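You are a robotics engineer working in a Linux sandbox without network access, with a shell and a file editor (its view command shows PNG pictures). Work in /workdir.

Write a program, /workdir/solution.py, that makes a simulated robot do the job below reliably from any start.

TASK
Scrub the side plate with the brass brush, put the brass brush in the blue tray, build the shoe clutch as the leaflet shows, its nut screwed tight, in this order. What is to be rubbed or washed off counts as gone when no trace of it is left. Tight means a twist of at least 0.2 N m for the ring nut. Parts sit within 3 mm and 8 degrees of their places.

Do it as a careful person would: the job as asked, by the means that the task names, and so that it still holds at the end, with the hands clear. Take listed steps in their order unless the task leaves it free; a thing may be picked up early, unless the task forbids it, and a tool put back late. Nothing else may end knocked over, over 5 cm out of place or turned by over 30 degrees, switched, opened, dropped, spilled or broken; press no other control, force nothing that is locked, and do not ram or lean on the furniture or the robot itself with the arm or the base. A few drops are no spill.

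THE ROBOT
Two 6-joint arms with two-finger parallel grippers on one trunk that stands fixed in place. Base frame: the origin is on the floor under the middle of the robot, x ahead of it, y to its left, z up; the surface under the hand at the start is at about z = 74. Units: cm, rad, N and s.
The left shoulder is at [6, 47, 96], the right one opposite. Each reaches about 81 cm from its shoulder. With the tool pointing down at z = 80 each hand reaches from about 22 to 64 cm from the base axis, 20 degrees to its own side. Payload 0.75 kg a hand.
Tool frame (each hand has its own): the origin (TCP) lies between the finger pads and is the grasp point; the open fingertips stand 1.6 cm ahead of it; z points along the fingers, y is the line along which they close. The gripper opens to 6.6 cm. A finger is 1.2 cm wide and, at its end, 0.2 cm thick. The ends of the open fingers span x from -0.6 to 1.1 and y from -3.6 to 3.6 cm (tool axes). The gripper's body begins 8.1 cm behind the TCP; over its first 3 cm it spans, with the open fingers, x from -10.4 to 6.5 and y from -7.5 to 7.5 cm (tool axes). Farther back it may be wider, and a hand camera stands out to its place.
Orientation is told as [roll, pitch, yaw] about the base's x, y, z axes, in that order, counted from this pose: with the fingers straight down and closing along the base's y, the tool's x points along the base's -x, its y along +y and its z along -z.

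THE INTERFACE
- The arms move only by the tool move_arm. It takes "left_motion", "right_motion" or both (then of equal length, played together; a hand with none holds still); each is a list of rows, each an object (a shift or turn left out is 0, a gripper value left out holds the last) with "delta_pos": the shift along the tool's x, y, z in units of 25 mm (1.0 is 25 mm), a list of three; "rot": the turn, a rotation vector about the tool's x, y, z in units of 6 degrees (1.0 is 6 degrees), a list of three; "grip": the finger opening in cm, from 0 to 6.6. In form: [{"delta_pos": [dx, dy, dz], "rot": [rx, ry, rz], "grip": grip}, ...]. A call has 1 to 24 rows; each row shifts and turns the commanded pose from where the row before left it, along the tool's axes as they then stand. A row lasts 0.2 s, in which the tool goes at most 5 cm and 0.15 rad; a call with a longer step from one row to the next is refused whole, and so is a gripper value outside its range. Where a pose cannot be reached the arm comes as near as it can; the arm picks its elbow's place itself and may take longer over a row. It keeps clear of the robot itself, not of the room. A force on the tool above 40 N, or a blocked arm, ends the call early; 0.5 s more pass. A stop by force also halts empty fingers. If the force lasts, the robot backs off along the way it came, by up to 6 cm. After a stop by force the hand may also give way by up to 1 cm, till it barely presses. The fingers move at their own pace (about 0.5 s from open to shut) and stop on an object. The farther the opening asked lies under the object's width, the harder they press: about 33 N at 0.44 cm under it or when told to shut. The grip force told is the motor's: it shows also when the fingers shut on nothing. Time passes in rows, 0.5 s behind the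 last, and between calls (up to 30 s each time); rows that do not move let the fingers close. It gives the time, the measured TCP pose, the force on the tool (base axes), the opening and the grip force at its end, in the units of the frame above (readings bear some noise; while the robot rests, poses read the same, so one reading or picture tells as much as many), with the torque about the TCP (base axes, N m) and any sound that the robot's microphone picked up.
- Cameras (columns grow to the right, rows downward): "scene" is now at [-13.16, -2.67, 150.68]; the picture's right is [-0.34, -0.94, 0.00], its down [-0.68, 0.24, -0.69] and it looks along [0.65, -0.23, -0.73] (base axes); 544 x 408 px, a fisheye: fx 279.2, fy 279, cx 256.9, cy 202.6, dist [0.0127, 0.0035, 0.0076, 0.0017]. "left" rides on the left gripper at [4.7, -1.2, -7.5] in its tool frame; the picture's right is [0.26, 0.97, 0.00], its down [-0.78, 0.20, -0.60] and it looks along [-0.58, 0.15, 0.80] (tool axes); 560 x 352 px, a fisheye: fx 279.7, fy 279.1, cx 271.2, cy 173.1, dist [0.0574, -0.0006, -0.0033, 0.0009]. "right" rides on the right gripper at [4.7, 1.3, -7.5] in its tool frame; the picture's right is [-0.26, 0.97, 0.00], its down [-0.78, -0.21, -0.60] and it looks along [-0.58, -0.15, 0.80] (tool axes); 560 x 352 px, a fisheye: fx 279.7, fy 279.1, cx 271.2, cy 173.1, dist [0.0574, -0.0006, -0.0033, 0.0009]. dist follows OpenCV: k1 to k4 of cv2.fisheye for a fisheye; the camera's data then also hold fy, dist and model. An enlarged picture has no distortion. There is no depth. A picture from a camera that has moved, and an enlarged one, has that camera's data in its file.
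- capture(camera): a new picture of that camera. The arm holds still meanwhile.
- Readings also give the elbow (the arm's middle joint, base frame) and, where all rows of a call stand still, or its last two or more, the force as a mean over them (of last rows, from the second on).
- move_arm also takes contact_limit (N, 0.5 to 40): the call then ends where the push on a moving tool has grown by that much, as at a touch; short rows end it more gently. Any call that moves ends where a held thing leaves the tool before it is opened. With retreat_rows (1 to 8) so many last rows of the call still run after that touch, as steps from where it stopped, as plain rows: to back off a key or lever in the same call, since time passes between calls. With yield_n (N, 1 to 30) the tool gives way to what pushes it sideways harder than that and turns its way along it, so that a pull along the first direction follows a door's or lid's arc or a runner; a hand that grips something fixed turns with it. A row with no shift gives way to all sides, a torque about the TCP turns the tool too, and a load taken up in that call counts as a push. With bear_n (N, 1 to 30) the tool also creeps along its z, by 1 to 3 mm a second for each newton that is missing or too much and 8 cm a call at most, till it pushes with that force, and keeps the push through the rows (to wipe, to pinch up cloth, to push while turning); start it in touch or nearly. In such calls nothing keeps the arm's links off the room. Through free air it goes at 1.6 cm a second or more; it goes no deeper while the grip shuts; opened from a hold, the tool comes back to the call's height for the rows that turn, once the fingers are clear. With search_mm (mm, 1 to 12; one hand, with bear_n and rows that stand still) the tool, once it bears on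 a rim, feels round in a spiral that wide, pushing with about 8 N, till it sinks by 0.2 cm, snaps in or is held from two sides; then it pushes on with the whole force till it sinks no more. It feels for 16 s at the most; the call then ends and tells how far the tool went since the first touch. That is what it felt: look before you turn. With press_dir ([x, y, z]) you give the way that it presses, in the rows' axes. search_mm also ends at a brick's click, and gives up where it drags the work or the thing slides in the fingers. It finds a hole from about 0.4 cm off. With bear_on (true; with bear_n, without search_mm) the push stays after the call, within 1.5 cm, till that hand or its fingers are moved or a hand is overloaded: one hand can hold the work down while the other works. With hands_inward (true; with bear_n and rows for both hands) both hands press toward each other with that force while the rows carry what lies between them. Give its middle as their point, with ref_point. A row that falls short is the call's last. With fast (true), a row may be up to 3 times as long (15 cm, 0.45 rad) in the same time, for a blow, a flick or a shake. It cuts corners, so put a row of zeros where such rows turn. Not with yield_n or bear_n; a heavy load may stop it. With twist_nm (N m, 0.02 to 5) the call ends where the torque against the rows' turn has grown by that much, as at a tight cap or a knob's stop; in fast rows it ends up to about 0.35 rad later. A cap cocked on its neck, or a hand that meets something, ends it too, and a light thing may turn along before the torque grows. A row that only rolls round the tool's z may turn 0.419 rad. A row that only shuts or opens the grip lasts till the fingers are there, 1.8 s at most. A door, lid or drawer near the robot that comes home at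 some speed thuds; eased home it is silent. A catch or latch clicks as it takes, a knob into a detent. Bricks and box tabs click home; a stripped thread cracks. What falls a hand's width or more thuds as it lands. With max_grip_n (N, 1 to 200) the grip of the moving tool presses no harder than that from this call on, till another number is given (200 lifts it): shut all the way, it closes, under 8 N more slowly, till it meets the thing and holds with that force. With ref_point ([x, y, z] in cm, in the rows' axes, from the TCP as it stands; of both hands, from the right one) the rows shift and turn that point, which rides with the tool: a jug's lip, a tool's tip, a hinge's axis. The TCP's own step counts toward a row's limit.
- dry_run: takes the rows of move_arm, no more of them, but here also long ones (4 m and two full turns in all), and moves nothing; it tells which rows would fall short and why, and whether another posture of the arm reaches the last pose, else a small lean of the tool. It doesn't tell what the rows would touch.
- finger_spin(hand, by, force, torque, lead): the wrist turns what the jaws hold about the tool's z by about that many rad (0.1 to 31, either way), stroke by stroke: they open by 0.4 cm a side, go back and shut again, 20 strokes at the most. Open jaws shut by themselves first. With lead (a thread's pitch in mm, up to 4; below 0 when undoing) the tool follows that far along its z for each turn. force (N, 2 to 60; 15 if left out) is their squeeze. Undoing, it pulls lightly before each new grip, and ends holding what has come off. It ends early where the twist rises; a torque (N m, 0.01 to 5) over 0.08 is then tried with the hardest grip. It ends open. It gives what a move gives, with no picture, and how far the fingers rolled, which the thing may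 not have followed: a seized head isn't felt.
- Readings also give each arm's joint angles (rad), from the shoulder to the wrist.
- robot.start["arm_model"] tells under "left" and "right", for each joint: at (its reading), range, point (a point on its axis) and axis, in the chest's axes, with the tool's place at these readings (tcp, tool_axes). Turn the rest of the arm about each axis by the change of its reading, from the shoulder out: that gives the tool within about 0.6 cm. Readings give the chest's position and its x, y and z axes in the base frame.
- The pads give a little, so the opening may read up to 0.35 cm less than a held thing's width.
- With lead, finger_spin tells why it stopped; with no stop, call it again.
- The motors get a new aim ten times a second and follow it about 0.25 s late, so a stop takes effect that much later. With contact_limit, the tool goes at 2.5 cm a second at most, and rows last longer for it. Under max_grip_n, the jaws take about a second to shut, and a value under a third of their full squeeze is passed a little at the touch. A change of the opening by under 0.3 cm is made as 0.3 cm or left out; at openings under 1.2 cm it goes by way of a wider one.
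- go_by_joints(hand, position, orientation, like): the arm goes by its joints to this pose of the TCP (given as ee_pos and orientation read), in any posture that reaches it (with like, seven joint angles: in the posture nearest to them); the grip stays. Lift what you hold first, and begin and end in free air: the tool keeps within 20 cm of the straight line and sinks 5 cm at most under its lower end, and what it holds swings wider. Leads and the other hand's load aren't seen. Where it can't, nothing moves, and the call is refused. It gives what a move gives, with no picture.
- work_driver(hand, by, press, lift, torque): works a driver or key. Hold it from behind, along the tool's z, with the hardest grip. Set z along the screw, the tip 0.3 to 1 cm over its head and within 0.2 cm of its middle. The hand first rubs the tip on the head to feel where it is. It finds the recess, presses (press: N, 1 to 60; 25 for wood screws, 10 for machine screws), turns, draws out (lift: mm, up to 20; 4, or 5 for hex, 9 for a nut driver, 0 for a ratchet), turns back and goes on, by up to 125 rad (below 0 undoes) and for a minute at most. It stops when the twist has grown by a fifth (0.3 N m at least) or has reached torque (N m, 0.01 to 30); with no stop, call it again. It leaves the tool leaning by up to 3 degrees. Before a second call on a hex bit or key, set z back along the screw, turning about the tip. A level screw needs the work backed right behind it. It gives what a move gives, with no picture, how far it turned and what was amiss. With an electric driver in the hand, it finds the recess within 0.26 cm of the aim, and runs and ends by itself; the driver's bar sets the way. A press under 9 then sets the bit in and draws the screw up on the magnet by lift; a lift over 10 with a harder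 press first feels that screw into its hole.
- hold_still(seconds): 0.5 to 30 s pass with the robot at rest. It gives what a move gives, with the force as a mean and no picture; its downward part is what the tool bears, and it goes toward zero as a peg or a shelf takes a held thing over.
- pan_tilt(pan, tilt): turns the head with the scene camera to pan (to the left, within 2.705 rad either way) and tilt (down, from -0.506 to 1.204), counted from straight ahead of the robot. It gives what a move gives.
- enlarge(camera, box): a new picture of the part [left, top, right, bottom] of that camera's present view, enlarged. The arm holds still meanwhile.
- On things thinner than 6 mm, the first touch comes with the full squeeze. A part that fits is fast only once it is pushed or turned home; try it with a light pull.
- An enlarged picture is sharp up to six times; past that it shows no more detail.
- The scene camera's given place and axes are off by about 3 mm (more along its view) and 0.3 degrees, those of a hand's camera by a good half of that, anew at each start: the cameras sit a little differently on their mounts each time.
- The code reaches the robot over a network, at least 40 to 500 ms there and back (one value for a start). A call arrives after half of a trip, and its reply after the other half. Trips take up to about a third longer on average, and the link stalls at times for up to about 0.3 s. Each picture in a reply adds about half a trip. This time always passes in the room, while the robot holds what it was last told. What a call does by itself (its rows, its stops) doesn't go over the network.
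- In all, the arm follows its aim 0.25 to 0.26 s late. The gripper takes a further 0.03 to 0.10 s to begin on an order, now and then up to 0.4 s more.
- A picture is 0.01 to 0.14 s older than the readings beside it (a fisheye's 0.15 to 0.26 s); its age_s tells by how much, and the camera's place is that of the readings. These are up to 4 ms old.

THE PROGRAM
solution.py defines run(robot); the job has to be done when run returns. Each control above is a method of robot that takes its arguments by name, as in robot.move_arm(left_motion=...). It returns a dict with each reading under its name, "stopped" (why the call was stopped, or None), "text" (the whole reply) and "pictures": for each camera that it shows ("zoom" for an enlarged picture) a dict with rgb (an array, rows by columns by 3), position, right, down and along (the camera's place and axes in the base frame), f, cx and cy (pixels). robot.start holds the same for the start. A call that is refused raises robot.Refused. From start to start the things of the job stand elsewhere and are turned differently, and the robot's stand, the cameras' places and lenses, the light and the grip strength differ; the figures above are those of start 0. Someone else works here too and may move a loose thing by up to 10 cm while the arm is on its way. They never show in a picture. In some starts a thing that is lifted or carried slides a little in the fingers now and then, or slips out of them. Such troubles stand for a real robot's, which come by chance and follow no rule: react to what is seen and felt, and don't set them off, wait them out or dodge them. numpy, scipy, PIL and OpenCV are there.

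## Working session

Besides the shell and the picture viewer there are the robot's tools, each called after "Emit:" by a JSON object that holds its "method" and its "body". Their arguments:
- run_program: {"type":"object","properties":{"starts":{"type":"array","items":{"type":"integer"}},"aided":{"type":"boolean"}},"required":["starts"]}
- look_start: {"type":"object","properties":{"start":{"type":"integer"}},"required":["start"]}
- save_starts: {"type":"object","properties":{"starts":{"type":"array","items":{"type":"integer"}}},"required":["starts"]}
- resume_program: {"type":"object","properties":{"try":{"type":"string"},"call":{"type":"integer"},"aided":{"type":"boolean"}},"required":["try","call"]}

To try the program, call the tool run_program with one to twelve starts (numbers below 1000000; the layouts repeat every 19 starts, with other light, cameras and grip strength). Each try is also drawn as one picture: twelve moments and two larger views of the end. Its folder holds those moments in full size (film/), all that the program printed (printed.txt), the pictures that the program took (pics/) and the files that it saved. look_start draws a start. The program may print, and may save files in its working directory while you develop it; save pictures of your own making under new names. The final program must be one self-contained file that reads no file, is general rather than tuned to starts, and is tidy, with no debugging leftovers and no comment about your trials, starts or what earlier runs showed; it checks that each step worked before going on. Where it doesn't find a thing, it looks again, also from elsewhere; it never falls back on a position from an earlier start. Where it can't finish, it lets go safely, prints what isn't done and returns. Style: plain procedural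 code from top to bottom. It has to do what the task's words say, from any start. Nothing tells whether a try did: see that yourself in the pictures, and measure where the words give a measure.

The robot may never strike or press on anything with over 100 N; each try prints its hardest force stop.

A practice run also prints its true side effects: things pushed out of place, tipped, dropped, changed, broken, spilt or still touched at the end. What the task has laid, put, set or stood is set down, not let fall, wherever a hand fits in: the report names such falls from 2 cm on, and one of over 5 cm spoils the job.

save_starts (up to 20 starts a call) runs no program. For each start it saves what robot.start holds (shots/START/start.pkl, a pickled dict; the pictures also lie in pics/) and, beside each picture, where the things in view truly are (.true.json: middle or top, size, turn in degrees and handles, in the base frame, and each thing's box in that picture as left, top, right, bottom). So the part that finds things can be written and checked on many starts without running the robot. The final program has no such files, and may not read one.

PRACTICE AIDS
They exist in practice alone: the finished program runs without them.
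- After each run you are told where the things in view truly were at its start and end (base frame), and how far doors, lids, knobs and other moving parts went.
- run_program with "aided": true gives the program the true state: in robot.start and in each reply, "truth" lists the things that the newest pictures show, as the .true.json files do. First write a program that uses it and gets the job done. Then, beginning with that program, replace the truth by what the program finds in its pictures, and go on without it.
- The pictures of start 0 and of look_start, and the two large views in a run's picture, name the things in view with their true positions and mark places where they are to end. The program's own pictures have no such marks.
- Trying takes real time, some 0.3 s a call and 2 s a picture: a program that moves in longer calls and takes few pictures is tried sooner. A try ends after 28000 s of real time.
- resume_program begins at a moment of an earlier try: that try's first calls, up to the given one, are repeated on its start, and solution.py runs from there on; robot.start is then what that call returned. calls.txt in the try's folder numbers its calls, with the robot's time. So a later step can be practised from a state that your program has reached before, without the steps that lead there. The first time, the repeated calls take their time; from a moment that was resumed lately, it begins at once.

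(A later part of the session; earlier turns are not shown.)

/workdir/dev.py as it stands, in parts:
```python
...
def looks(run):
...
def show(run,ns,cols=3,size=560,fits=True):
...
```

```bash
cd /workdir && for s in 38 39 43 49 52 53 56; do echo "== $s"; grep -E "best_stroke [lr]|-> turn_nut_down" runs/014_start$s/log.txt | cut -c1-120;  grep -E "NUT" runs/014_start$s/log.txt | grep "z8.2" | sed -E 's/.*ring nut., \[[^]]*\], ([-0-9.]+),.*/\1/' | tr '\n' ' '; echo; grep -E "move [lr] .* w2\.[5-8]" runs/014_start$s/log.txt | tail -14 | sed -E 's/.*tz([-0-9.]+) g([0-9.]+).*/\1(\2)/' | tr '\n' ' '; echo; done
```

```text
== 38
[601 842]    -> best_stroke left p40 [ -85.5 -117.5 -149.5 -181.5] cpu1.7
[741 1101]    -> turn_nut_down 0.31999999999999995 cpu12.8
113.0 13.0 -66.0 -66.0 -67.0 
0.16(27.8) 0.11(28.2) 0.14(27.7) 0.18(28.1) 0.15(27.7) 0.14(28.2) 0.21(27.6) 0.22(27.4) 0.23(27.9) 0.19(27.9) 0.49(28.0) 0.48(28.1) 0.50(28.0) 0.52(28.0) 
== 39
[357 615]    -> best_stroke right p40 [  0. -32. -64. -96.] cpu1.6
[508 934]    -> turn_nut_down 0.29000000000000004 cpu12.2
125.0 28.0 7.0 7.0 7.0 7.0 
0.12(32.9) 0.09(32.8) 0.17(33.1) 0.09(32.9) 0.15(33.4) 0.17(33.4) 0.09(33.2) 0.19(33.0) 0.11(32.9) 0.26(33.2) 0.50(33.4) 0.45(32.8) 0.46(33.1) 0.50(32.9) 
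== 43
[424 563]    -> best_stroke right p40 [  7.5 -24.5 -56.5 -88.5] cpu1.7
[585 832]    -> turn_nut_down 0.3 cpu12.6
-8.0 -8.0 -40.0 -40.0 -141.0 -141.0 -146.0 -146.0 -147.0 
0.07(32.2) 0.12(33.1) 0.14(32.6) 0.17(32.9) 0.17(32.9) 0.21(33.0) 0.14(33.6) 0.27(32.6) 0.12(33.3) 0.32(32.8) 0.43(32.9) 0.41(32.8) 0.48(32.5) 0.46(33.2) 
== 49
[519 844]    -> best_stroke right p40 [  1.5 -30.5 -62.5 -94.5] cpu1.6
[668 1143]    -> turn_nut_down 0.30000000000000004 cpu12.2
-164.0 98.0 80.0 80.0 78.0 78.0 
0.15(32.7) 0.23(33.6) 0.06(33.2) 0.06(33.4) 0.08(33.5) 0.11(32.7) 0.15(33.0) 0.08(33.0) 0.07(33.3) 0.12(33.2) 0.44(32.7) 0.45(32.8) 0.40(33.2) 0.36(32.6) 
== 52
[499 808]    -> best_stroke right p40 [ -1.5 -33.5 -65.5 -97.5] cpu1.6
[664 1123]    -> turn_nut_down 0.25 cpu12.9
-90.0 -148.0 -148.0 -148.0 -148.0 -148.0 -149.0 -149.0 -149.0 
0.15(32.4) 0.22(31.9) 0.19(32.1) 0.18(32.1) 0.14(32.2) 0.18(32.2) 0.24(31.7) 0.17(32.7) 0.44(32.4) 0.36(31.9) 0.43(32.1) 0.48(32.2) 0.50(32.0) 0.42(31.8) 
== 53
[740 1173]    -> best_stroke left p40 [ -75. -107. -139. -171.] cpu1.7
[942 1547]    -> turn_nut_down 0.265 cpu16.0
180.0 84.0 26.0 26.0 26.0 26.0 26.0 26.0 25.0 25.0 25.0 25.0 25.0 25.0 25.0 25.0 25.0 25.0 24.0 24.0 
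0.15(32.9) 0.16(33.0) 0.17(32.8) 0.12(32.5) 0.13(32.7) 0.42(32.7) 0.34(32.5) 0.43(33.1) 0.38(32.9) 0.25(33.1) 0.45(32.7) 0.38(33.0) 0.42(32.5) 0.49(32.7) 
== 56
[436 586]    -> best_stroke left p45 [ -93. -118. -143. -168.] cpu1.6
[639 919]    -> turn_nut_down 0.29 cpu15.6
176.0 98.0 27.0 27.0 27.0 27.0 27.0 27.0 27.0 25.0 25.0 25.0 
0.14(26.3) 0.10(25.8) 0.17(26.5) 0.14(25.7) 0.16(26.0) 0.14(26.3) 0.20(25.9) 0.13(27.2) 0.15(26.0) 0.31(26.1) 0.47(26.3) 0.43(25.9) 0.46(26.0) 0.42(25.4) 
```

```bash
cd /workdir && sed -n 1,140p runs/014_start53/log.txt | grep -vE "^\[[0-9 ]+\]     hand" | cut -c1-200 | head -120
```

```text
[1 2]   move l 7 to [28. 44. 98.] by [-19.54   8.4   -1.42] err [-0.05 -0.03  0.48] dq 0 -23* 1 -2 -1* 1 F [ 7. -1.  3.] w6.60 e2.06 s-30 tz-0.01 g0.2 
[2 4]   move r 7 to [ 28. -44.  98.] by [-10.42  18.81   1.69] err [-0.1  -0.27  0.08] dq -1 -17* 10 -12* -9 2 F [7. 1. 0.] w6.60 e2.07 s-30 tz-0.01 g0.1 
[4 6] survey
[11 6]    -> survey {'board': ([53.1, 13.1, 75.2], 0), 'holder': ([58.6, 13.1, 79.2], 0), 'tray': ([58.4, 35.4, 76.1], 0), 'plate': ([43.2, 27.8, 76.7], 0), 'brush': ([41.8, 7.9, 77.2], 2), 'drum': ([
[11 6] ===== scrub_plate
[12 6] plan_move brush 3.0
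[12 6]    -> plan_move left merit 1.01 p5>p5 to [40.81 27.73 77.37] yaw 0 goal True cpu0.0
[12 6] take left brush
[13 15]   move l 14 to [41.68  1.7  82.47] by [ 13.77 -42.34 -15.88] err [-0.13  0.2  -1.43] dq -3* 30* -10* 9* 4 -8 F [-11.  14.   2.] w2.81 e0.73 s5 tz0.02 g0.1 
[14 15]     fit brush q0.83 d [-0.16  0.48 -0.12] r [-4.  -0.  -1.5] 3
[14 15]     fit brush q0.83 d [-0.16  0.48 -0.12] r [-10.   -0.1  -1.7] 15
[15 17]   move l 2 to [41.44  2.25 80.62] by [-0.11  0.35 -0.54] err [ 0.03  0.25 -0.35] dq 1* 3* 6* 8 -3 -3 F [ 13. -16.  -6.] w2.81 e0.90 s4 tz-0.02 g0.0 
[16 17]     fit brush q0.74 d [-0.01  0.09  0.01] r [-0.  0.  0.] 1
[16 17]     fit brush q0.74 d [-0.01  0.09  0.  ] r [-0.  0.  0.] 3
[17 19]   move l 2 to [41.5   2.02 78.45] by [ 0.03 -0.48 -1.82] err [ 0.03 -0.24  0.37] dq -2* -6* -1* -1 -4 0 F [-8. 11.  3.] w2.81 e0.89 s4 tz-0.04 g0.1 
[18 19]     fit brush q0.63 d [ 0.03 -0.08 -0.01] r [ 0.  0. -0.] 1
[18 19]     fit brush q0.63 d [ 0.02 -0.08 -0.01] r [ 0.  0. -0.] 3
[19 21]   move l 1 to [41.52  1.94 78.45] by [-0.01  0.16 -0.37] err [ 0.09 -0.09  0.28] dq 2* -3 -3 -5* 2* 4* F [-10.  12.   2.] w2.81 e0.88 s4 tz0.09 g0.1 
[20 21]     fit brush q0.64 d [0.07 0.06 0.  ] r [ 0. -0. -0.] 1
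[20 21]     fit brush q0.65 d [0.06 0.07 0.02] r [ 0.  0. -0.] 3
[21 22]   move l 1 to [41.58  2.01 78.45] by [-0.03  0.16 -0.27] err [ 0.03 -0.05 -0.01] dq 1 0 1* -3 -4* 0 F [-4.  5.  3.] w2.81 e0.89 s4 tz0.03 g0.0 
[22 22]     fit brush q0.63 d [-0.01 -0.03 -0.06] r [ 0. -0. -0.] 1
[22 22]     fit brush q0.64 d [-0.   -0.04 -0.07] r [ 0. -0. -0.] 3
[24 26]   move l 6 to [41.61  1.98 80.96] by [0.  0.  2.5] err [ 0.09 -0.08  0.12] dq 0 -4* 4* 0 -9* 5 F [  9. -10.  -7.] w1.25 e0.88 s4 tz0.05 g33.1 
[25 26]     fit brush q0.59 d [ 0.13 -0.02 -0.1 ] r [ 0.  -0.9  0.3] 1
[25 26]     fit brush q0.59 d [ 0.13 -0.02 -0.1 ] r [ 0.  -0.9  0.3] 9
[25 26]    -> take w 1.25 of 1.3 in hand d [ 0.14 -0.05 -0.17] r [ 0.  -0.9  0.3] cpu1.6
[26 29]   move l 9 to [39.41 25.5  82.53] by [-2.29 23.6   1.46] err [-0.05 -0.37  0.48] dq -3 -11 -1* -14* 2* -6* F [10. -6. -6.] w1.25 e1.66 s-12 tz0.03 g32.9 
[27 29]     fit brush q0.69 d [ 0.08  0.01 -0.02] r [ 0.  -0.5  0.1] 1
[27 29]     fit plate q0.87 d [-0.34  0.02 -0.23] r [-0.3  0.4 -0.7] 3
[27 29] scrub_sector left 210.0 210.0
[28 31]   move l 2 to [39.34 25.45 80.65] by [-0.32  0.38 -2.56] err [ 0.01  0.1  -0.17] dq 2* 6* -3 2* 3 10 F [ 2. -1.  4.] w1.25 e1.69 s-12 tz0.07 g32.9 
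[29 31]     fit brush q0.67 d [0.03 0.01 0.  ] r [ 0.  -0.3  0.2] 1
[29 31]     fit plate q0.72 d [ 0.11 -0.08  0.06] r [ 0.4  0.2 -0.2] 1
[30 33]   move l 3 to [39.31 25.42 78.97] by [ 0.08 -0.23 -1.46] err [ 0.44 -0.22  0.84] dq 0 -16 -10* 2 9 -12* F [-9.  6. 19.] w1.25 e1.67 s-12 tz0.09 g32.7 
[32 39]   move l 24 to [39.31 25.42 79.4 ] by [-0.44  0.22 -0.4 ] err [-0.05 -0.07  0.35] dq -4 -12 5 5 -0* -16 F [-8.  6.  6.] w1.25 e1.69 s-12 tz0.11 g32.7 
[33 40]   move l 1 to [39.26 25.35 81.25] by [0.  0.  1.5] err [-0.04  0.09  0.12] dq -0 -4* 1 5 5 -12 F [ 0. -1. -8.] w1.25 e1.68 s-12 tz0.07 g33.1 
[33 40]    -> scrub_sector True cpu0.2
[33 40] scrub_sector left 270.0 270.0
[34 43]   move l 9 to [43.24 23.24 80.62] by [ 4.02 -2.2  -0.76] err [0.03 0.24 0.04] dq 6* -1* -1 -3* 7 7 F [-9.  5.  3.] w1.25 e1.52 s-8 tz0.07 g32.9 
[35 43]     fit brush q0.60 d [ 0.12  0.07 -0.12] r [0.  0.6 0.7] 1
[35 43]     fit plate q0.79 d [0.08 0.07 0.25] r [ 0.5  2.  -0.6] 1
[36 44]   move l 3 to [43.25 23.12 78.93] by [ 0.19 -0.32 -1.51] err [ 0.41 -0.46  0.86] dq -2 -16 -6 -6 -5 3* F [-9.  5. 14.] w1.25 e1.49 s-8 tz0.00 g32.8 
[38 51]   move l 24 to [43.25 23.12 79.39] by [-0.41  0.46 -0.4 ] err [-0.06 -0.58  0.43] dq -12 -11 3 0* -9 2 F [-9.  3.  6.] w1.25 e1.49 s-8 tz0.06 g32.9 
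[39 52]   move l 2 to [43.19 22.54 81.32] by [0.  0.  1.5] err [ 0.48  0.46 -0.17] dq 13 5* -3 3 -7 3* F [ 1. -1. -8.] w1.25 e1.48 s-8 tz-0.04 g32.9 
[39 52]    -> scrub_sector True cpu0.2
[39 52] scrub_sector left 330.0 330.0
[40 55]   move l 9 to [47.2  25.5  80.58] by [ 3.53  2.5  -0.57] err [-0.14  0.    0.05] dq -0 -2* 2 -3 4 6 F [-9.  5.  2.] w1.25 e1.41 s-6 tz-0.01 g32.7 
[41 55]     fit brush q0.63 d [ 0.1   0.05 -0.03] r [-0.   0.2  0. ] 1
[41 55]     fit plate q0.54 d [-0.41  0.08  0.07] r [-0.   3.   4.5] 1
[41 55]     fit plate q0.76 d [-0.53  0.04  0.04] r [ 0.8 -0.4  2.7] 21
[42 57]   move l 3 to [47.27 25.41 78.93] by [-0.36 -0.1  -1.64] err [ 0.34 -0.04  0.48] dq 3* -9 -2* -0 -4* -4 F [ 1. -0. 11.] w1.25 e1.43 s-6 tz0.02 g33.1 
[44 64]   move l 24 to [47.27 25.41 79.02] by [-0.34  0.04 -0.4 ] err [ 0.12 -0.64  0.35] dq -9* -7 -1* -5* -12* -7* F [-8.  2.  7.] w1.25 e1.43 s-6 tz0.02 g33.3 
[45 65]   move l 2 to [47.38 24.77 80.87] by [0.  0.  1.5] err [0.39 0.31 0.01] dq 10 -2* 4 1 -16 4 F [ 8. -5. -8.] w1.25 e1.43 s-6 tz-0.03 g33.5 
[45 65]    -> scrub_sector True cpu0.5
[45 65] scrub_sector left 390.0 390.0
[46 68]   move l 9 to [47.23 30.12 80.58] by [-0.55  5.04 -0.29] err [-0.33  0.23 -0.18] dq 1 2 4* 1* 11 3* F [11. -5. -7.] w1.25 e1.50 s-8 tz0.02 g33.3 
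[47 68]     fit brush q0.69 d [ 0.07 -0.01 -0.02] r [ 0.  -0.4 -0.1] 1
[47 68]     fit plate q0.64 d [0.02 0.03 0.1 ] r [-1.7 -0.6  0.7] 1
[48 70]   move l 3 to [47.29 30.16 78.86] by [ 0.38 -0.06 -1.49] err [ 0.61 -0.01  0.86] dq 2 -16* -6 9* -2* -4* F [ 1.  0. 16.] w1.25 e1.52 s-7 tz-0.09 g32.7 
[50 76]   move l 24 to [47.29 30.16 79.32] by [-0.61  0.01 -0.4 ] err [ 0.14 -1.17  0.38] dq -24 -4* -7 3* -11 -13 F [ 15. -10.  -6.] w1.25 e1.51 s-7 tz0.07 g33.2 
[51 77]   move l 2 to [47.43 28.99 81.2 ] by [0.  0.  1.5] err [0.55 0.81 0.14] dq 23 -1 -4* -4* -1* 2 F [ 2. -0. -8.] w1.25 e1.50 s-7 tz-0.05 g33.1 
[51 77]    -> scrub_sector True cpu0.2
[51 77] scrub_sector left 450.0 450.0
[52 80]   move l 9 to [43.12 32.52 80.51] by [-4.86  2.73 -0.83] err [ 0.21 -0.02  0.09] dq 1 -3 1* 2* -9* -1* F [10. -4. -7.] w1.25 e1.68 s-12 tz0.03 g33.0 
[53 80]     fit brush q0.68 d [0.01 0.   0.06] r [-0.  -0.1 -0.2] 1
[53 80]     fit plate q0.24 d [ 0.46  0.01 -0.13] r [-0.5 -0.9 -0.6] 1
[53 80]     fit plate q0.25 d [ 0.53 -0.05 -0.23] r [-1.2  3.5  1.6] 21
[53 80] scrub_sector FAILED the plate is not where it was seen
[53 80] FAILED STEP scrub_plate Failed('the plate is not where it was seen')
[53 80] free_hand left
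[54 83]   move l 6 to [43.33 32.51 83.1 ] by [0.  0.  2.5] err [-0.11  0.07  0.05] dq -0 0 -2* 2* 10* -3* F [ 1. -0. -9.] w1.25 e1.66 s-12 tz-0.07 g32.4 
[54 83] set_aside left
[54 83] put_down left
[55 85]   move l 6 to [49.43 22.98 80.42] by [ 6.21 -9.6  -2.73] err [-0.12  0.04 -0.29] dq -2* 1* 9* 3* -10* -4* F [1. 1. 4.] w1.25 e1.18 s-2 tz0.05 g33.1 
[56 85]     fit brush q0.70 d [-0.04  0.02  0.03] r [0.  0.1 0.3] 1
[57 87]   move l 1 to [49.4  22.93 79.15] by [ 0.09 -0.08 -0.97] err [ 0.07 -0.01  0.17] dq 0 1 -9* -0 11 7 F [-10.   6.   3.] w1.25 e1.16 s-2 tz0.03 g33.2 
[58 88]   move l 4 to [49.4  22.93 77.45] by [-0.07  0.01 -1.87] err [ 0.1  -0.31  0.64] dq -5 -13 1* 3 -1 -8 F [-2. -0. 13.] w1.25 e1.18 s-2 tz0.10 g33.0 
[58 88] let_go left
[60 92]   move l 3 to [49.31 22.1  82.06] by [-0.19 -0.53  3.95] err [-0.09 -0.09 -0.13] dq -2 3* -0* -2* -0* -5* F [ 2. -1. -6.] w2.64 e1.15 s-2 tz-0.07 g0.0 
[60 92] free_hand right
[61 95]   move l 12 to [28. 44. 98.] by [-21.22  21.99  16.07] err [-0.05 -0.08  0.4 ] dq 6* -21 2* -11 -3 9 F [ 8. -2.  1.] w2.64 e2.06 s-30 tz0.03 g0.0 
[61 95] survey
[68 95]    -> survey {'board': ([53.1, 13.1, 75.2], 0), 'holder': ([58.6, 13.1, 79.2], 0), 'tray': ([58.5, 35.4, 76.1], 0), 'brush': ([47.7, 16.5, 76.7], 7), 'shoe 1': ([50.2, -9.6, 76.0], 0), 'shoe 2
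[68 95] ===== scrub_plate
[68 95] plan_move brush 3.0
[68 95]    -> plan_move left merit 1.45 p12>p5 to [38.4  29.15 75.92] yaw 0 goal True cpu0.0
[68 95] take left brush
[69 102]   move l 13 to [48.82 21.87 82.76] by [ 20.87 -22.04 -15.64] err [-0.3   0.01 -0.93] dq -7* 15* 8* 11* -9* -15* F [-10.   6.   3.] w2.64 e1.17 s-2 tz0.07 g0.1 
[70 102]     fit brush q0.86 d [ 0.25 -0.11 -0.12] r [ 3.5 -0.8 -0.6] 3
[70 102]     fit brush q0.87 d [0.33 0.03 0.2 ] r [-0.5  0.1 -0.1] 15
[71 104]   move l 2 to [49.35 22.36 80.45] by [ 0.83  0.47 -1.18] err [ 0.34 -0.22  0.3 ] dq 1* 2 -16 -3* 4 0* F [-1. -0.  4.] w2.64 e1.16 s-2 tz-0.01 g0.1 
[72 104]     fit brush q0.81 d [-0.02  0.06 -0.16] r [ 0. -0.  0.] 1
[72 104]     fit brush q0.81 d [0.03 0.08 0.15] r [ 0. -0.  0.] 3
[73 106]   move l 2 to [49.5  22.8  78.29] by [-0.19  0.66 -2.62] err [-0.27  0.34 -0.21] dq 1 -2 13* 4* -1 -4* F [ 1. -2.  4.] w2.64 e1.20 s-2 tz0.08 g0.0 
[74 106]     fit brush q0.82 d [ 0.01 -0.1   0.04] r [ 0. -0.  0.] 1
[74 106]     fit brush q0.83 d [ 0.01 -0.08  0.02] r [ 0. -0.  0.] 3
[75 107]   move l 1 to [49.51 22.72 78.29] by [ 0.28 -0.42  0.23] err [-0.43  0.4  -0.35] dq 1* 3 10* 1* 9* 1* F [-9.  6.  2.] w2.64 e1.20 s-2 tz-0.06 g0.2 
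[76 107]     fit brush q0.83 d [ 0.02 -0.04  0.04] r [ 0. -0.  0.] 1
[76 107]     fit brush q0.83 d [ 0.02 -0.04  0.04] r [ 0. -0.  0.] 3
[77 109]   move l 1 to [49.53 22.68 78.29] by [ 0.45 -0.43  0.39] err [-0.22  0.19 -0.37] dq 2 3* 9 -3 -5* -4* F [ 9. -5. -6.] w2.64 e1.19 s-2 tz0.04 g0.1 
[78 109]     fit brush q0.82 d [ 0.01  0.03 -0.03] r [ 0. -0.  0.] 1
[78 109]     fit brush q0.82 d [ 0.01  0.03 -0.03] r [ 0. -0.  0.] 3
[80 113]   move l 6 to [49.33 22.83 80.54] by [0.  0.  2.5] err [-0.31  0.23 -0.54] dq -1 13 -2 4 13* 3* F [ 6. -4. -8.] w1.22 e1.18 s-2 tz-0.06 g33.0 
[81 113]     fit brush q0.80 d [-0.07 -0.03  0.2 ] r [-0.1 -0.4 -0.6] 1
[81 113]    -> take w 1.22 of 1.3 in hand d [-0.04  0.04 -0.19] r [-0.1 -0.4 -0.6] cpu1.4
[83 121]   move l 35 to [37.11 27.1  81.06] by [-11.91   4.04   1.05] err [ 0.07 -0.06  0.29] dq -2* -13* 8* 3 -12* -6 F [ 1. -1.  4.] w1.22 e1.80 s-15 tz-0.09 g32.9 
[84 121]     fit brush q0.71 d [-0.13  0.01  0.1 ] r [-0.   0.1 -0.1] 1
[84 121]     fit plate q0.87 d [ 0.29 -0.18  0.01] r [ 1.6  0.7 -0.2] 3
[84 121] scrub_sector left 210.0 210.0
[85 123]   move l 2 to [37.22 27.19 79.36] by [ 0.41 -0.18 -1.98] err [0.01 0.04 0.  ] dq 1* 3 -5* 0* 9* -0* F [-7.  4.  2.] w1.22 e1.75 s-15 tz0.08 g33.6 
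[86 123]     fit brush q0.71 d [-0.06  0.01  0.06] r [-0.   0.1 -0.1] 1
[86 123]     fit plate q0.85 d [-0.02  0.03 -0.03] r [-0.2  0.1 -0.2] 1
[87 125]   move l 3 to [37.27 27.24 77.78] by [ 0.03  0.05 -1.59] err [ 0.07 -0.12  0.21] dq -1* -7 1* -3* -3* 3* F [ 2. -2. 11.] w1.22 e1.76 s-15 tz-0.11 g32.3 
[88 126]   move l 2 to [37.27 27.24 77.38] by [-0.07  0.12 -0.61] err [ 0.28 -0.23  0.58] dq -1 -16 0* -3* -3 -0* F [-9.  4. 18.] w1.22 e1.76 s-14 tz-0.02 g32.8 
[90 133]   move l 24 to [37.27 27.24 77.56] by [-0.28  0.23 -0.4 ] err [0.1  0.1  0.45] dq 5* -15 5 -4* 1* -3 F [-9.  6.  9.] w1.22 e1.76 s-15 tz0.12 g32.8 
[91 134]   move l 2 to [37.38 27.34 79.51] by [0.  0.  1.5] err [-0.11 -0.09  0.13] dq -6 -5* 2 6* 1 -3 F [ 1. -0. -8.] w1.22 e1.76 s-15 tz0.05 g33.4 
[91 134]    -> scrub_sector True cpu0.2
[91 134] scrub_sector left 270.0 270.0
[92 137]   move l 9 to [40.67 25.19 79.43] by [ 3.4  -2.06 -0.21] err [-0.14 -0.14 -0.04] dq -3 -2* 6 -7* -8* 1 F [-7.  5.  3.] w1.22 e1.66 s-12 tz0.04 g32.8 
```

View /workdir/runs/014_start53/film.png

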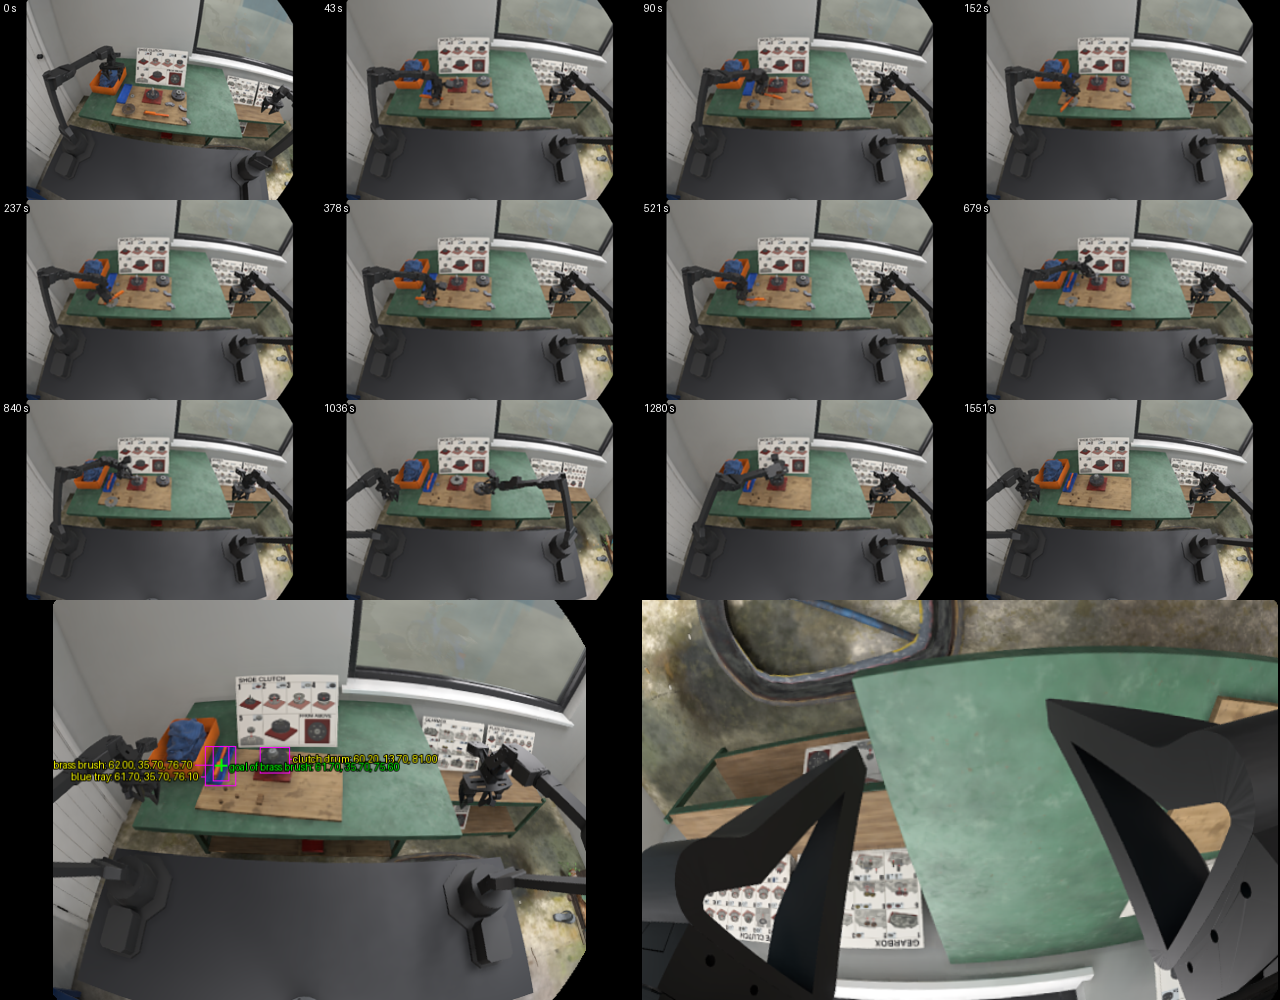

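```bash
cd /workdir && cat dev.py | head -70; grep -n "survey {" runs/014_start53/log.txt | cut -c1-600 | head -5
```

```text
import glob,pickle,sys,time
for f in sorted(glob.glob('/workdir/src/[a-y]_*.py')): exec(compile(open(f).read(),f,'exec'))
def overlay(pic,items,k=1.5,others=()):
    im=cv2.resize(np.ascontiguousarray(pic['rgb']),None,fx=k,fy=k,interpolation=cv2.INTER_CUBIC)
    for j,(thing,pose) in enumerate(items):
        E=visible_edges(pic,thing,pose,[x for i,x in enumerate(items) if i!=j]+list(others))
        for u in project(pic,apply(pose,E[:,:3])): cv2.circle(im,(int((u[0]+.5)*k*8-4),int((u[1]+.5)*k*8-4)),8,[(0,255,0),(255,255,0),(0,255,255),(255,0,255)][j%4],-1,cv2.LINE_AA,3)
    return im
def sheet(ims,out='/workdir/v/a.png',cols=3,size=560):
    ims=[cv2.resize(im,(size,int(size*im.shape[0]/im.shape[1])),interpolation=cv2.INTER_AREA) for im in ims]
    h=max(i.shape[0] for i in ims); W=np.zeros((h*((len(ims)+cols-1)//cols),size*cols,3),np.uint8)
    for j,im in enumerate(ims): W[j//cols*h:j//cols*h+im.shape[0],j%cols*size:j%cols*size+size]=im
    cv2.imwrite(out,W[...,::-1])
def label(im,text):
    im=np.ascontiguousarray(im).copy(); cv2.putText(im,text,(5,24),0,im.shape[1]/900,(255,255,0),2); return im
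def rpose(r,h): return frame(r[h+'_ee_pos'],Rotation.from_euler('xyz',r[h+'_orientation']).as_matrix()@TOOL_DOWN)
np.set_printoptions(precision=2,suppress=True,linewidth=160)
def looks(run):
    L={}; f=open(f'/workdir/runs/{run}/looks.pkl','rb')
    while True:
        try: r=pickle.load(f)
        except EOFError: break
        if 'pic' in r:
            r['pic']['rgb']=cv2.imdecode(r['pic']['jpg'],1); r['fits']=[]; r['pic'].update({'mask':r['pic']['mask']>0} if 'mask' in r['pic'] else {}); L[r['n']]=r
        elif r['fit'] in L: L[r['fit']]['fits'].append((r['name'],camera_pose(L[r['fit']]['pic'])@r['pose'],r['q']))
    return L
SH=dict(holder=HOLDER,shoe=SHOE,plate=PLATE,drum=DRUM,nut=NUT,brush=BRUSH,tray=TRAY,board=BOARD,surroundings=SURROUNDINGS)
def show(run,ns,cols=3,size=560,fits=True):
    L=looks(run); ims=[]
    for n in ns:
        r=L[n]; best={}
        for nm,p,q in r['fits']:
            if q>=best.get(nm,(0,0))[1]: best[nm]=(p,q)
        ims.append(label(overlay(r['pic'],[(SH[nm],p) for nm,(p,q) in best.items()] if fits else []),f"{n} "+" ".join(f"{nm} {q:.2f}" for nm,(p,q) in best.items())))
    sheet(ims,cols=cols,size=size)
4:[11 6]    -> survey {'board': ([53.1, 13.1, 75.2], 0), 'holder': ([58.6, 13.1, 79.2], 0), 'tray': ([58.4, 35.4, 76.1], 0), 'plate': ([43.2, 27.8, 76.7], 0), 'brush': ([41.8, 7.9, 77.2], 2), 'drum': ([62.8, -6.1, 78.0], 0), 'shoe 1': ([50.1, -9.6, 76.0], 0), 'shoe 2': ([40.5, -12.8, 76.0], 1), 'shoe 3': ([53.1, -0.4, 76.0], 1), 'nut': ([56.5, 28.6, 75.8], 2)} cpu3.4
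94:[68 95]    -> survey {'board': ([53.1, 13.1, 75.2], 0), 'holder': ([58.6, 13.1, 79.2], 0), 'tray': ([58.5, 35.4, 76.1], 0), 'brush': ([47.7, 16.5, 76.7], 7), 'shoe 1': ([50.2, -9.6, 76.0], 0), 'shoe 2': ([40.5, -12.8, 76.0], 0), 'shoe 3': ([53.1, -0.4, 76.0], 0), 'drum': ([62.7, -6.1, 78.1], 0), 'nut': ([56.4, 28.6, 75.8], 2), 'plate': ([40.7, 29.2, 75.3], 1)} cpu1.7
175:[120 180]    -> survey {'board': ([53.1, 13.1, 75.2], 0), 'holder': ([60.6, 13.7, 79.2], 0), 'tray': ([62.1, 35.9, 76.1], 0), 'brush': ([48.5, 18.7, 76.7], 6), 'shoe 1': ([50.6, -8.4, 76.0], 0), 'shoe 3': ([54.2, 0.6, 76.0], 0), 'drum': ([63.4, -5.8, 78.0], 0), 'plate': ([42.2, 30.0, 76.7], 1), 'shoe 2': ([40.7, -10.9, 76.0], 0), 'nut': ([59.5, 29.3, 75.8], 2)} cpu2.6
482:[318 557]    -> survey {'board': ([53.1, 13.1, 75.2], 0), 'holder': ([60.6, 13.7, 79.2], 0), 'tray': ([62.1, 35.9, 76.1], 0), 'brush': ([63.6, 35.7, 77.6], 3), 'shoe 1': ([50.6, -8.4, 76.0], 0), 'shoe 2': ([40.7, -10.9, 76.0], 1), 'shoe 3': ([54.1, 0.6, 76.0], 1), 'plate': ([42.2, 30.3, 76.7], 1), 'drum': ([63.5, -5.8, 78.0], 0), 'nut': ([59.5, 29.3, 75.8], 2)} cpu1.0
575:[372 626]    -> survey {'board': ([53.1, 13.1, 75.2], 0), 'holder': ([60.6, 13.7, 79.2], 0), 'tray': ([62.1, 35.9, 76.1], 0), 'brush': ([63.6, 35.7, 77.6], 3), 'shoe 1': ([50.6, -8.4, 76.0], 0), 'shoe 2': ([40.7, -10.9, 76.0], 1), 'plate': ([42.2, 30.3, 76.7], 1), 'drum': ([63.4, -5.8, 78.0], 0), 'nut': ([59.5, 29.3, 75.8], 2)} cpu1.0
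```

```bash
cd /workdir && cat > t.py <<'E'
from dev import *
L=looks('014_start53'); print([n for n in L if n<125])
show('014_start53',[27,35,41,47,53,84,86,93,99,105,111],cols=4,size=420,fits=False) if all(n in L for n in [27,35,41,47,53,84,86,93,99,105]) else None
for n in L:
    if n<125 and L[n]['camera']=='left': print(n,[(t['name'][:10],t.get('centre'),t.get('yaw'),t.get('tilt')) for t in L[n]['truth'] if 'plate' in t['name']])
E
python3 t.py 2>&1 | tail -40 | cut -c1-220; sed -n 140,176p runs/014_start53/log.txt | grep -vE "^\[[0-9 ]+\]     hand" | cut -c1-200
```

```text
[5, 6, 7, 8, 9, 10, 11, 12, 14, 16, 18, 20, 22, 25, 27, 29, 35, 41, 47, 53, 56, 62, 63, 64, 65, 66, 67, 68, 70, 72, 74, 76, 78, 81, 84, 86, 93, 99, 105, 108, 114, 115, 116, 117, 118, 119, 120, 122, 124]
Traceback (most recent call last):
  File "/workdir/t.py", line 3, in <module>
    show('014_start53',[27,35,41,47,53,84,86,93,99,105,111],cols=4,size=420,fits=False) if all(n in L for n in [27,35,41,47,53,84,86,93,99,105]) else None
    ~~~~^^^^^^^^^^^^^^^^^^^^^^^^^^^^^^^^^^^^^^^^^^^^^^^^^^^^^^^^^^^^^^^^^^^^^^^^^^^^^^^
  File "/workdir/dev.py", line 31, in show
    r=L[n]; best={}
      ~^^^
KeyError: 111
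[94 139]   move l 3 to [40.68 25.04 77.69] by [ 0.18 -0.01 -1.78] err [ 0.07 -0.12  0.33] dq 2* -6 -4* -9 8 3 F [-4.  1. 13.] w1.22 e1.66 s-11 tz-0.02 g33.0 
[96 145]   move l 24 to [40.68 25.04 77.62] by [-0.07  0.12 -0.4 ] err [-0.05 -0.3   0.38] dq -6 -11 3* -3* -2* 0* F [-10.   4.  10.] w1.22 e1.67 s-11 tz0.08 g32.5 
[97 146]   move l 1 to [40.63 24.74 79.5 ] by [0.  0.  1.5] err [ 0.16  0.27 -0.29] dq 7 9* -4 3 0 -3* F [ 0. -1. -8.] w1.22 e1.66 s-11 tz0.05 g33.0 
[97 146]    -> scrub_sector True cpu0.2
[97 146] scrub_sector left 330.0 330.0
[98 149]   move l 9 to [44.28 27.03 79.34] by [3.49 2.03 0.13] err [-1.83 -1.68 -0.43] dq -47 4* 11 -25 13* 16 F [-22.   3.   3.] w1.25 e1.61 s-10 tz-0.08 g32.8 
[99 149]     fit brush q0.73 d [ 0.01  0.11 -0.23] r [0.1 1.7 1. ] 1
[99 149]     fit plate q0.52 d [0.77 0.54 0.06] r [-1.2  0.8 -0.1] 1
[99 149]     fit plate q0.61 d [0.7  0.43 0.3 ] r [-0.9 -0.7 -0.6] 21
[100 152]   move l 7 to [44.29 27.03 77.66] by [ 2.6   2.22 -1.26] err [1.46 1.89 0.41] dq 47 -5 -8* 20 -6 -15 F [-4.  1.  3.] w1.25 e1.62 s-10 tz0.01 g33.1 
[102 158]   move l 24 to [44.29 27.03 77.67] by [-1.46 -1.89 -0.4 ] err [1.66 1.84 0.43] dq 51 -4 -9* 11* -14* -4* F [-8.  4.  2.] w1.22 e1.62 s-10 tz-0.04 g32.9 
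[103 159]   move l 1 to [45.95 28.87 79.6 ] by [0.  0.  1.5] err [ 0.72 -0.23  0.48] dq 1 -2* -15 3 -6 -11* F [ 1. -0. -8.] w1.22 e1.60 s-9 tz0.05 g32.5 
[103 159]    -> scrub_sector True cpu0.5
[103 159] scrub_sector left 390.0 390.0
[104 162]   move l 9 to [44.36 31.16 79.31] by [-2.31  2.52 -0.77] err [ 0.06 -0.06  0.17] dq -1* -5 2* 2* -4 4 F [10. -3. -8.] w1.22 e1.66 s-11 tz0.01 g33.1 
[105 162]     fit brush q0.83 d [ 0.09 -0.06 -0.03] r [-0.  -0.6 -0.2] 1
[105 162]     fit plate q0.15 d [ 0.6  -0.35  0.28] r [ 1.6  1.8 -0.7] 1
[105 162]     fit plate q0.29 d [1.42 0.78 0.38] r [ 0.5 -1.  -5.6] 21
[105 162] scrub_sector FAILED the plate is not where it was seen
[105 162] FAILED STEP scrub_plate Failed('the plate is not where it was seen')
[105 162] free_hand left
[106 165]   move l 6 to [44.42 31.1  81.98] by [0.  0.  2.5] err [-0.02 -0.01 -0.23] dq -0 6 -1* -0* -2 -4* F [ 1. -1. -9.] w1.22 e1.65 s-11 tz-0.06 g33.1 
[106 165] set_aside left
[106 165] put_down left
[107 170]   move l 21 to [47.56 12.18 80.47] by [  3.16 -18.91  -1.28] err [-0.06  0.18  0.07] dq -1 -5* 6* 9 1* -9 F [ 1. -1.  4.] w1.22 e1.06 s1 tz-0.05 g32.5 
[108 170]     fit brush q0.68 d [ 0.01 -0.01  0.02] r [-0.  -0.3 -0.1] 1
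[109 172]   move l 1 to [47.56 12.17 79.15] by [ 0.06 -0.19 -1.38] err [ 0.01  0.08 -0.05] dq 1 2 -3* 3 6 2 F [-10.   7.   2.] w1.22 e1.05 s1 tz-0.09 g33.1 
[110 173]   move l 4 to [47.56 12.17 77.45] by [-0.01 -0.08 -1.65] err [ 0.18 -0.33  0.49] dq -0 -9 2* -11 -11 11 F [-8.  7. 10.] w1.22 e1.06 s1 tz0.07 g33.2 
[110 173] let_go left
[112 177]   move l 3 to [47.71 12.58 81.87] by [-0.03  0.76  3.92] err [ 0.06 -0.15 -0.38] dq 1* 11* -6 -8* -4* 8* F [ 12. -10.  -5.] w2.64 e1.06 s1 tz0.12 g0.2 
[112 177] free_hand right
[113 180]   move l 12 to [28. 44. 98.] by [-19.77  31.57  16.5 ] err [ 0.12 -0.38  0.38] dq -1 -17 0 -17 -11 6 F [ 8. -2. -0.] w2.64 e2.03 s-30 tz0.02 g0.1 
[113 180] survey
[120 180]    -> survey {'board': ([53.1, 13.1, 75.2], 0), 'holder': ([60.6, 13.7, 79.2], 0), 'tray': ([62.1, 35.9, 76.1], 0), 'brush': ([48.5, 18.7, 76.7], 6), 'shoe 1': ([50.6, -8.4, 76.0], 0), 'shoe
[120 180] ===== scrub_plate
```

```bash
cd /workdir && cat > t.py <<'E'
from dev import *
L=looks('014_start53')
show('014_start53',[27,35,41,47,53,62,84,86,93,99,105,114],cols=4,size=420,fits=False)
for n in L:
    if n<125 and L[n]['camera']=='left': print(n,[(t['name'][:10],t.get('centre'),t.get('yaw'),t.get('tilt')) for t in L[n]['truth'] if 'plate' in t['name']])
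E
python3 t.py 2>&1 | tail -40 | cut -c1-220
```

```text
14 [('side plate', [43.0, 27.6, 76.7], -90.0, 0), ('drive plat', [58.3, 13.0, 80.1], -90.0, 0)]
16 [('side plate', [43.0, 27.6, 76.7], -90.0, 0), ('drive plat', [58.3, 13.0, 80.1], -90.0, 0)]
18 [('side plate', [43.0, 27.6, 76.7], -90.0, 0), ('drive plat', [58.3, 13.0, 80.1], -90.0, 0)]
20 [('side plate', [43.0, 27.6, 76.7], -90.0, 0), ('drive plat', [58.3, 13.0, 80.1], -90.0, 0)]
22 [('side plate', [43.0, 27.6, 76.7], -90.0, 0), ('drive plat', [58.3, 13.0, 80.1], -90.0, 0)]
25 [('side plate', [43.0, 27.6, 76.7], -90.0, 0), ('drive plat', [58.3, 13.0, 80.1], -90.0, 0)]
27 [('side plate', [43.0, 27.6, 76.7], -90.0, 0), ('drive plat', [58.3, 13.0, 80.1], -90.0, 0)]
29 [('side plate', [43.0, 27.6, 76.7], -90.0, 0), ('drive plat', [58.3, 13.0, 80.1], -90.0, 0)]
35 [('side plate', [43.0, 27.6, 76.7], -90.0, 0), ('drive plat', [58.3, 13.0, 80.1], -90.0, 0)]
41 [('side plate', [42.5, 27.6, 76.8], -81.0, 2), ('drive plat', [58.3, 13.0, 80.1], -90.0, 0)]
47 [('side plate', [42.5, 27.5, 76.9], -81.0, 0), ('drive plat', [58.3, 13.0, 80.1], -90.0, 0)]
53 [('side plate', [40.4, 29.0, 75.3], -63.0, 0), ('drive plat', [58.3, 13.0, 80.1], -90.0, 0)]
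56 [('side plate', [40.4, 29.0, 75.3], -63.0, 0), ('drive plat', [58.3, 13.0, 80.1], -90.0, 0)]
70 [('side plate', [40.4, 29.0, 75.3], -63.0, 0), ('drive plat', [58.3, 13.0, 80.1], -90.0, 0)]
72 [('side plate', [40.4, 29.0, 75.3], -63.0, 0), ('drive plat', [58.3, 13.0, 80.1], -90.0, 0)]
74 [('side plate', [40.4, 29.0, 75.3], -63.0, 0), ('drive plat', [58.3, 13.0, 80.1], -90.0, 0)]
76 [('side plate', [40.4, 29.0, 75.3], -63.0, 0), ('drive plat', [58.3, 13.0, 80.1], -90.0, 0)]
78 [('side plate', [40.4, 29.0, 75.3], -63.0, 0), ('drive plat', [58.3, 13.0, 80.1], -90.0, 0)]
81 [('side plate', [40.4, 29.0, 75.3], -63.0, 0), ('drive plat', [58.3, 13.0, 80.1], -90.0, 0)]
84 [('side plate', [40.4, 29.0, 75.3], -63.0, 0), ('drive plat', [58.3, 13.0, 80.1], -90.0, 0)]
86 [('side plate', [40.4, 29.0, 75.3], -63.0, 0), ('drive plat', [58.3, 13.0, 80.1], -90.0, 0)]
93 [('side plate', [40.5, 29.0, 75.3], -63.0, 0), ('drive plat', [58.3, 13.0, 80.1], -90.0, 0)]
99 [('side plate', [41.2, 29.3, 75.3], -46.0, 0), ('drive plat', [59.1, 13.3, 80.1], -92.0, 0)]
105 [('side plate', [43.0, 30.4, 75.3], -48.0, 0), ('drive plat', [60.3, 13.6, 80.1], -94.0, 0)]
108 [('side plate', [43.0, 30.4, 75.3], -48.0, 0), ('drive plat', [60.3, 13.6, 80.1], -94.0, 0)]
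122 [('side plate', [43.0, 30.4, 75.3], -48.0, 0), ('drive plat', [60.3, 13.6, 80.1], -94.0, 0)]
124 [('side plate', [43.0, 30.4, 75.3], -48.0, 0), ('drive plat', [60.3, 13.6, 80.1], -94.0, 0)]
```

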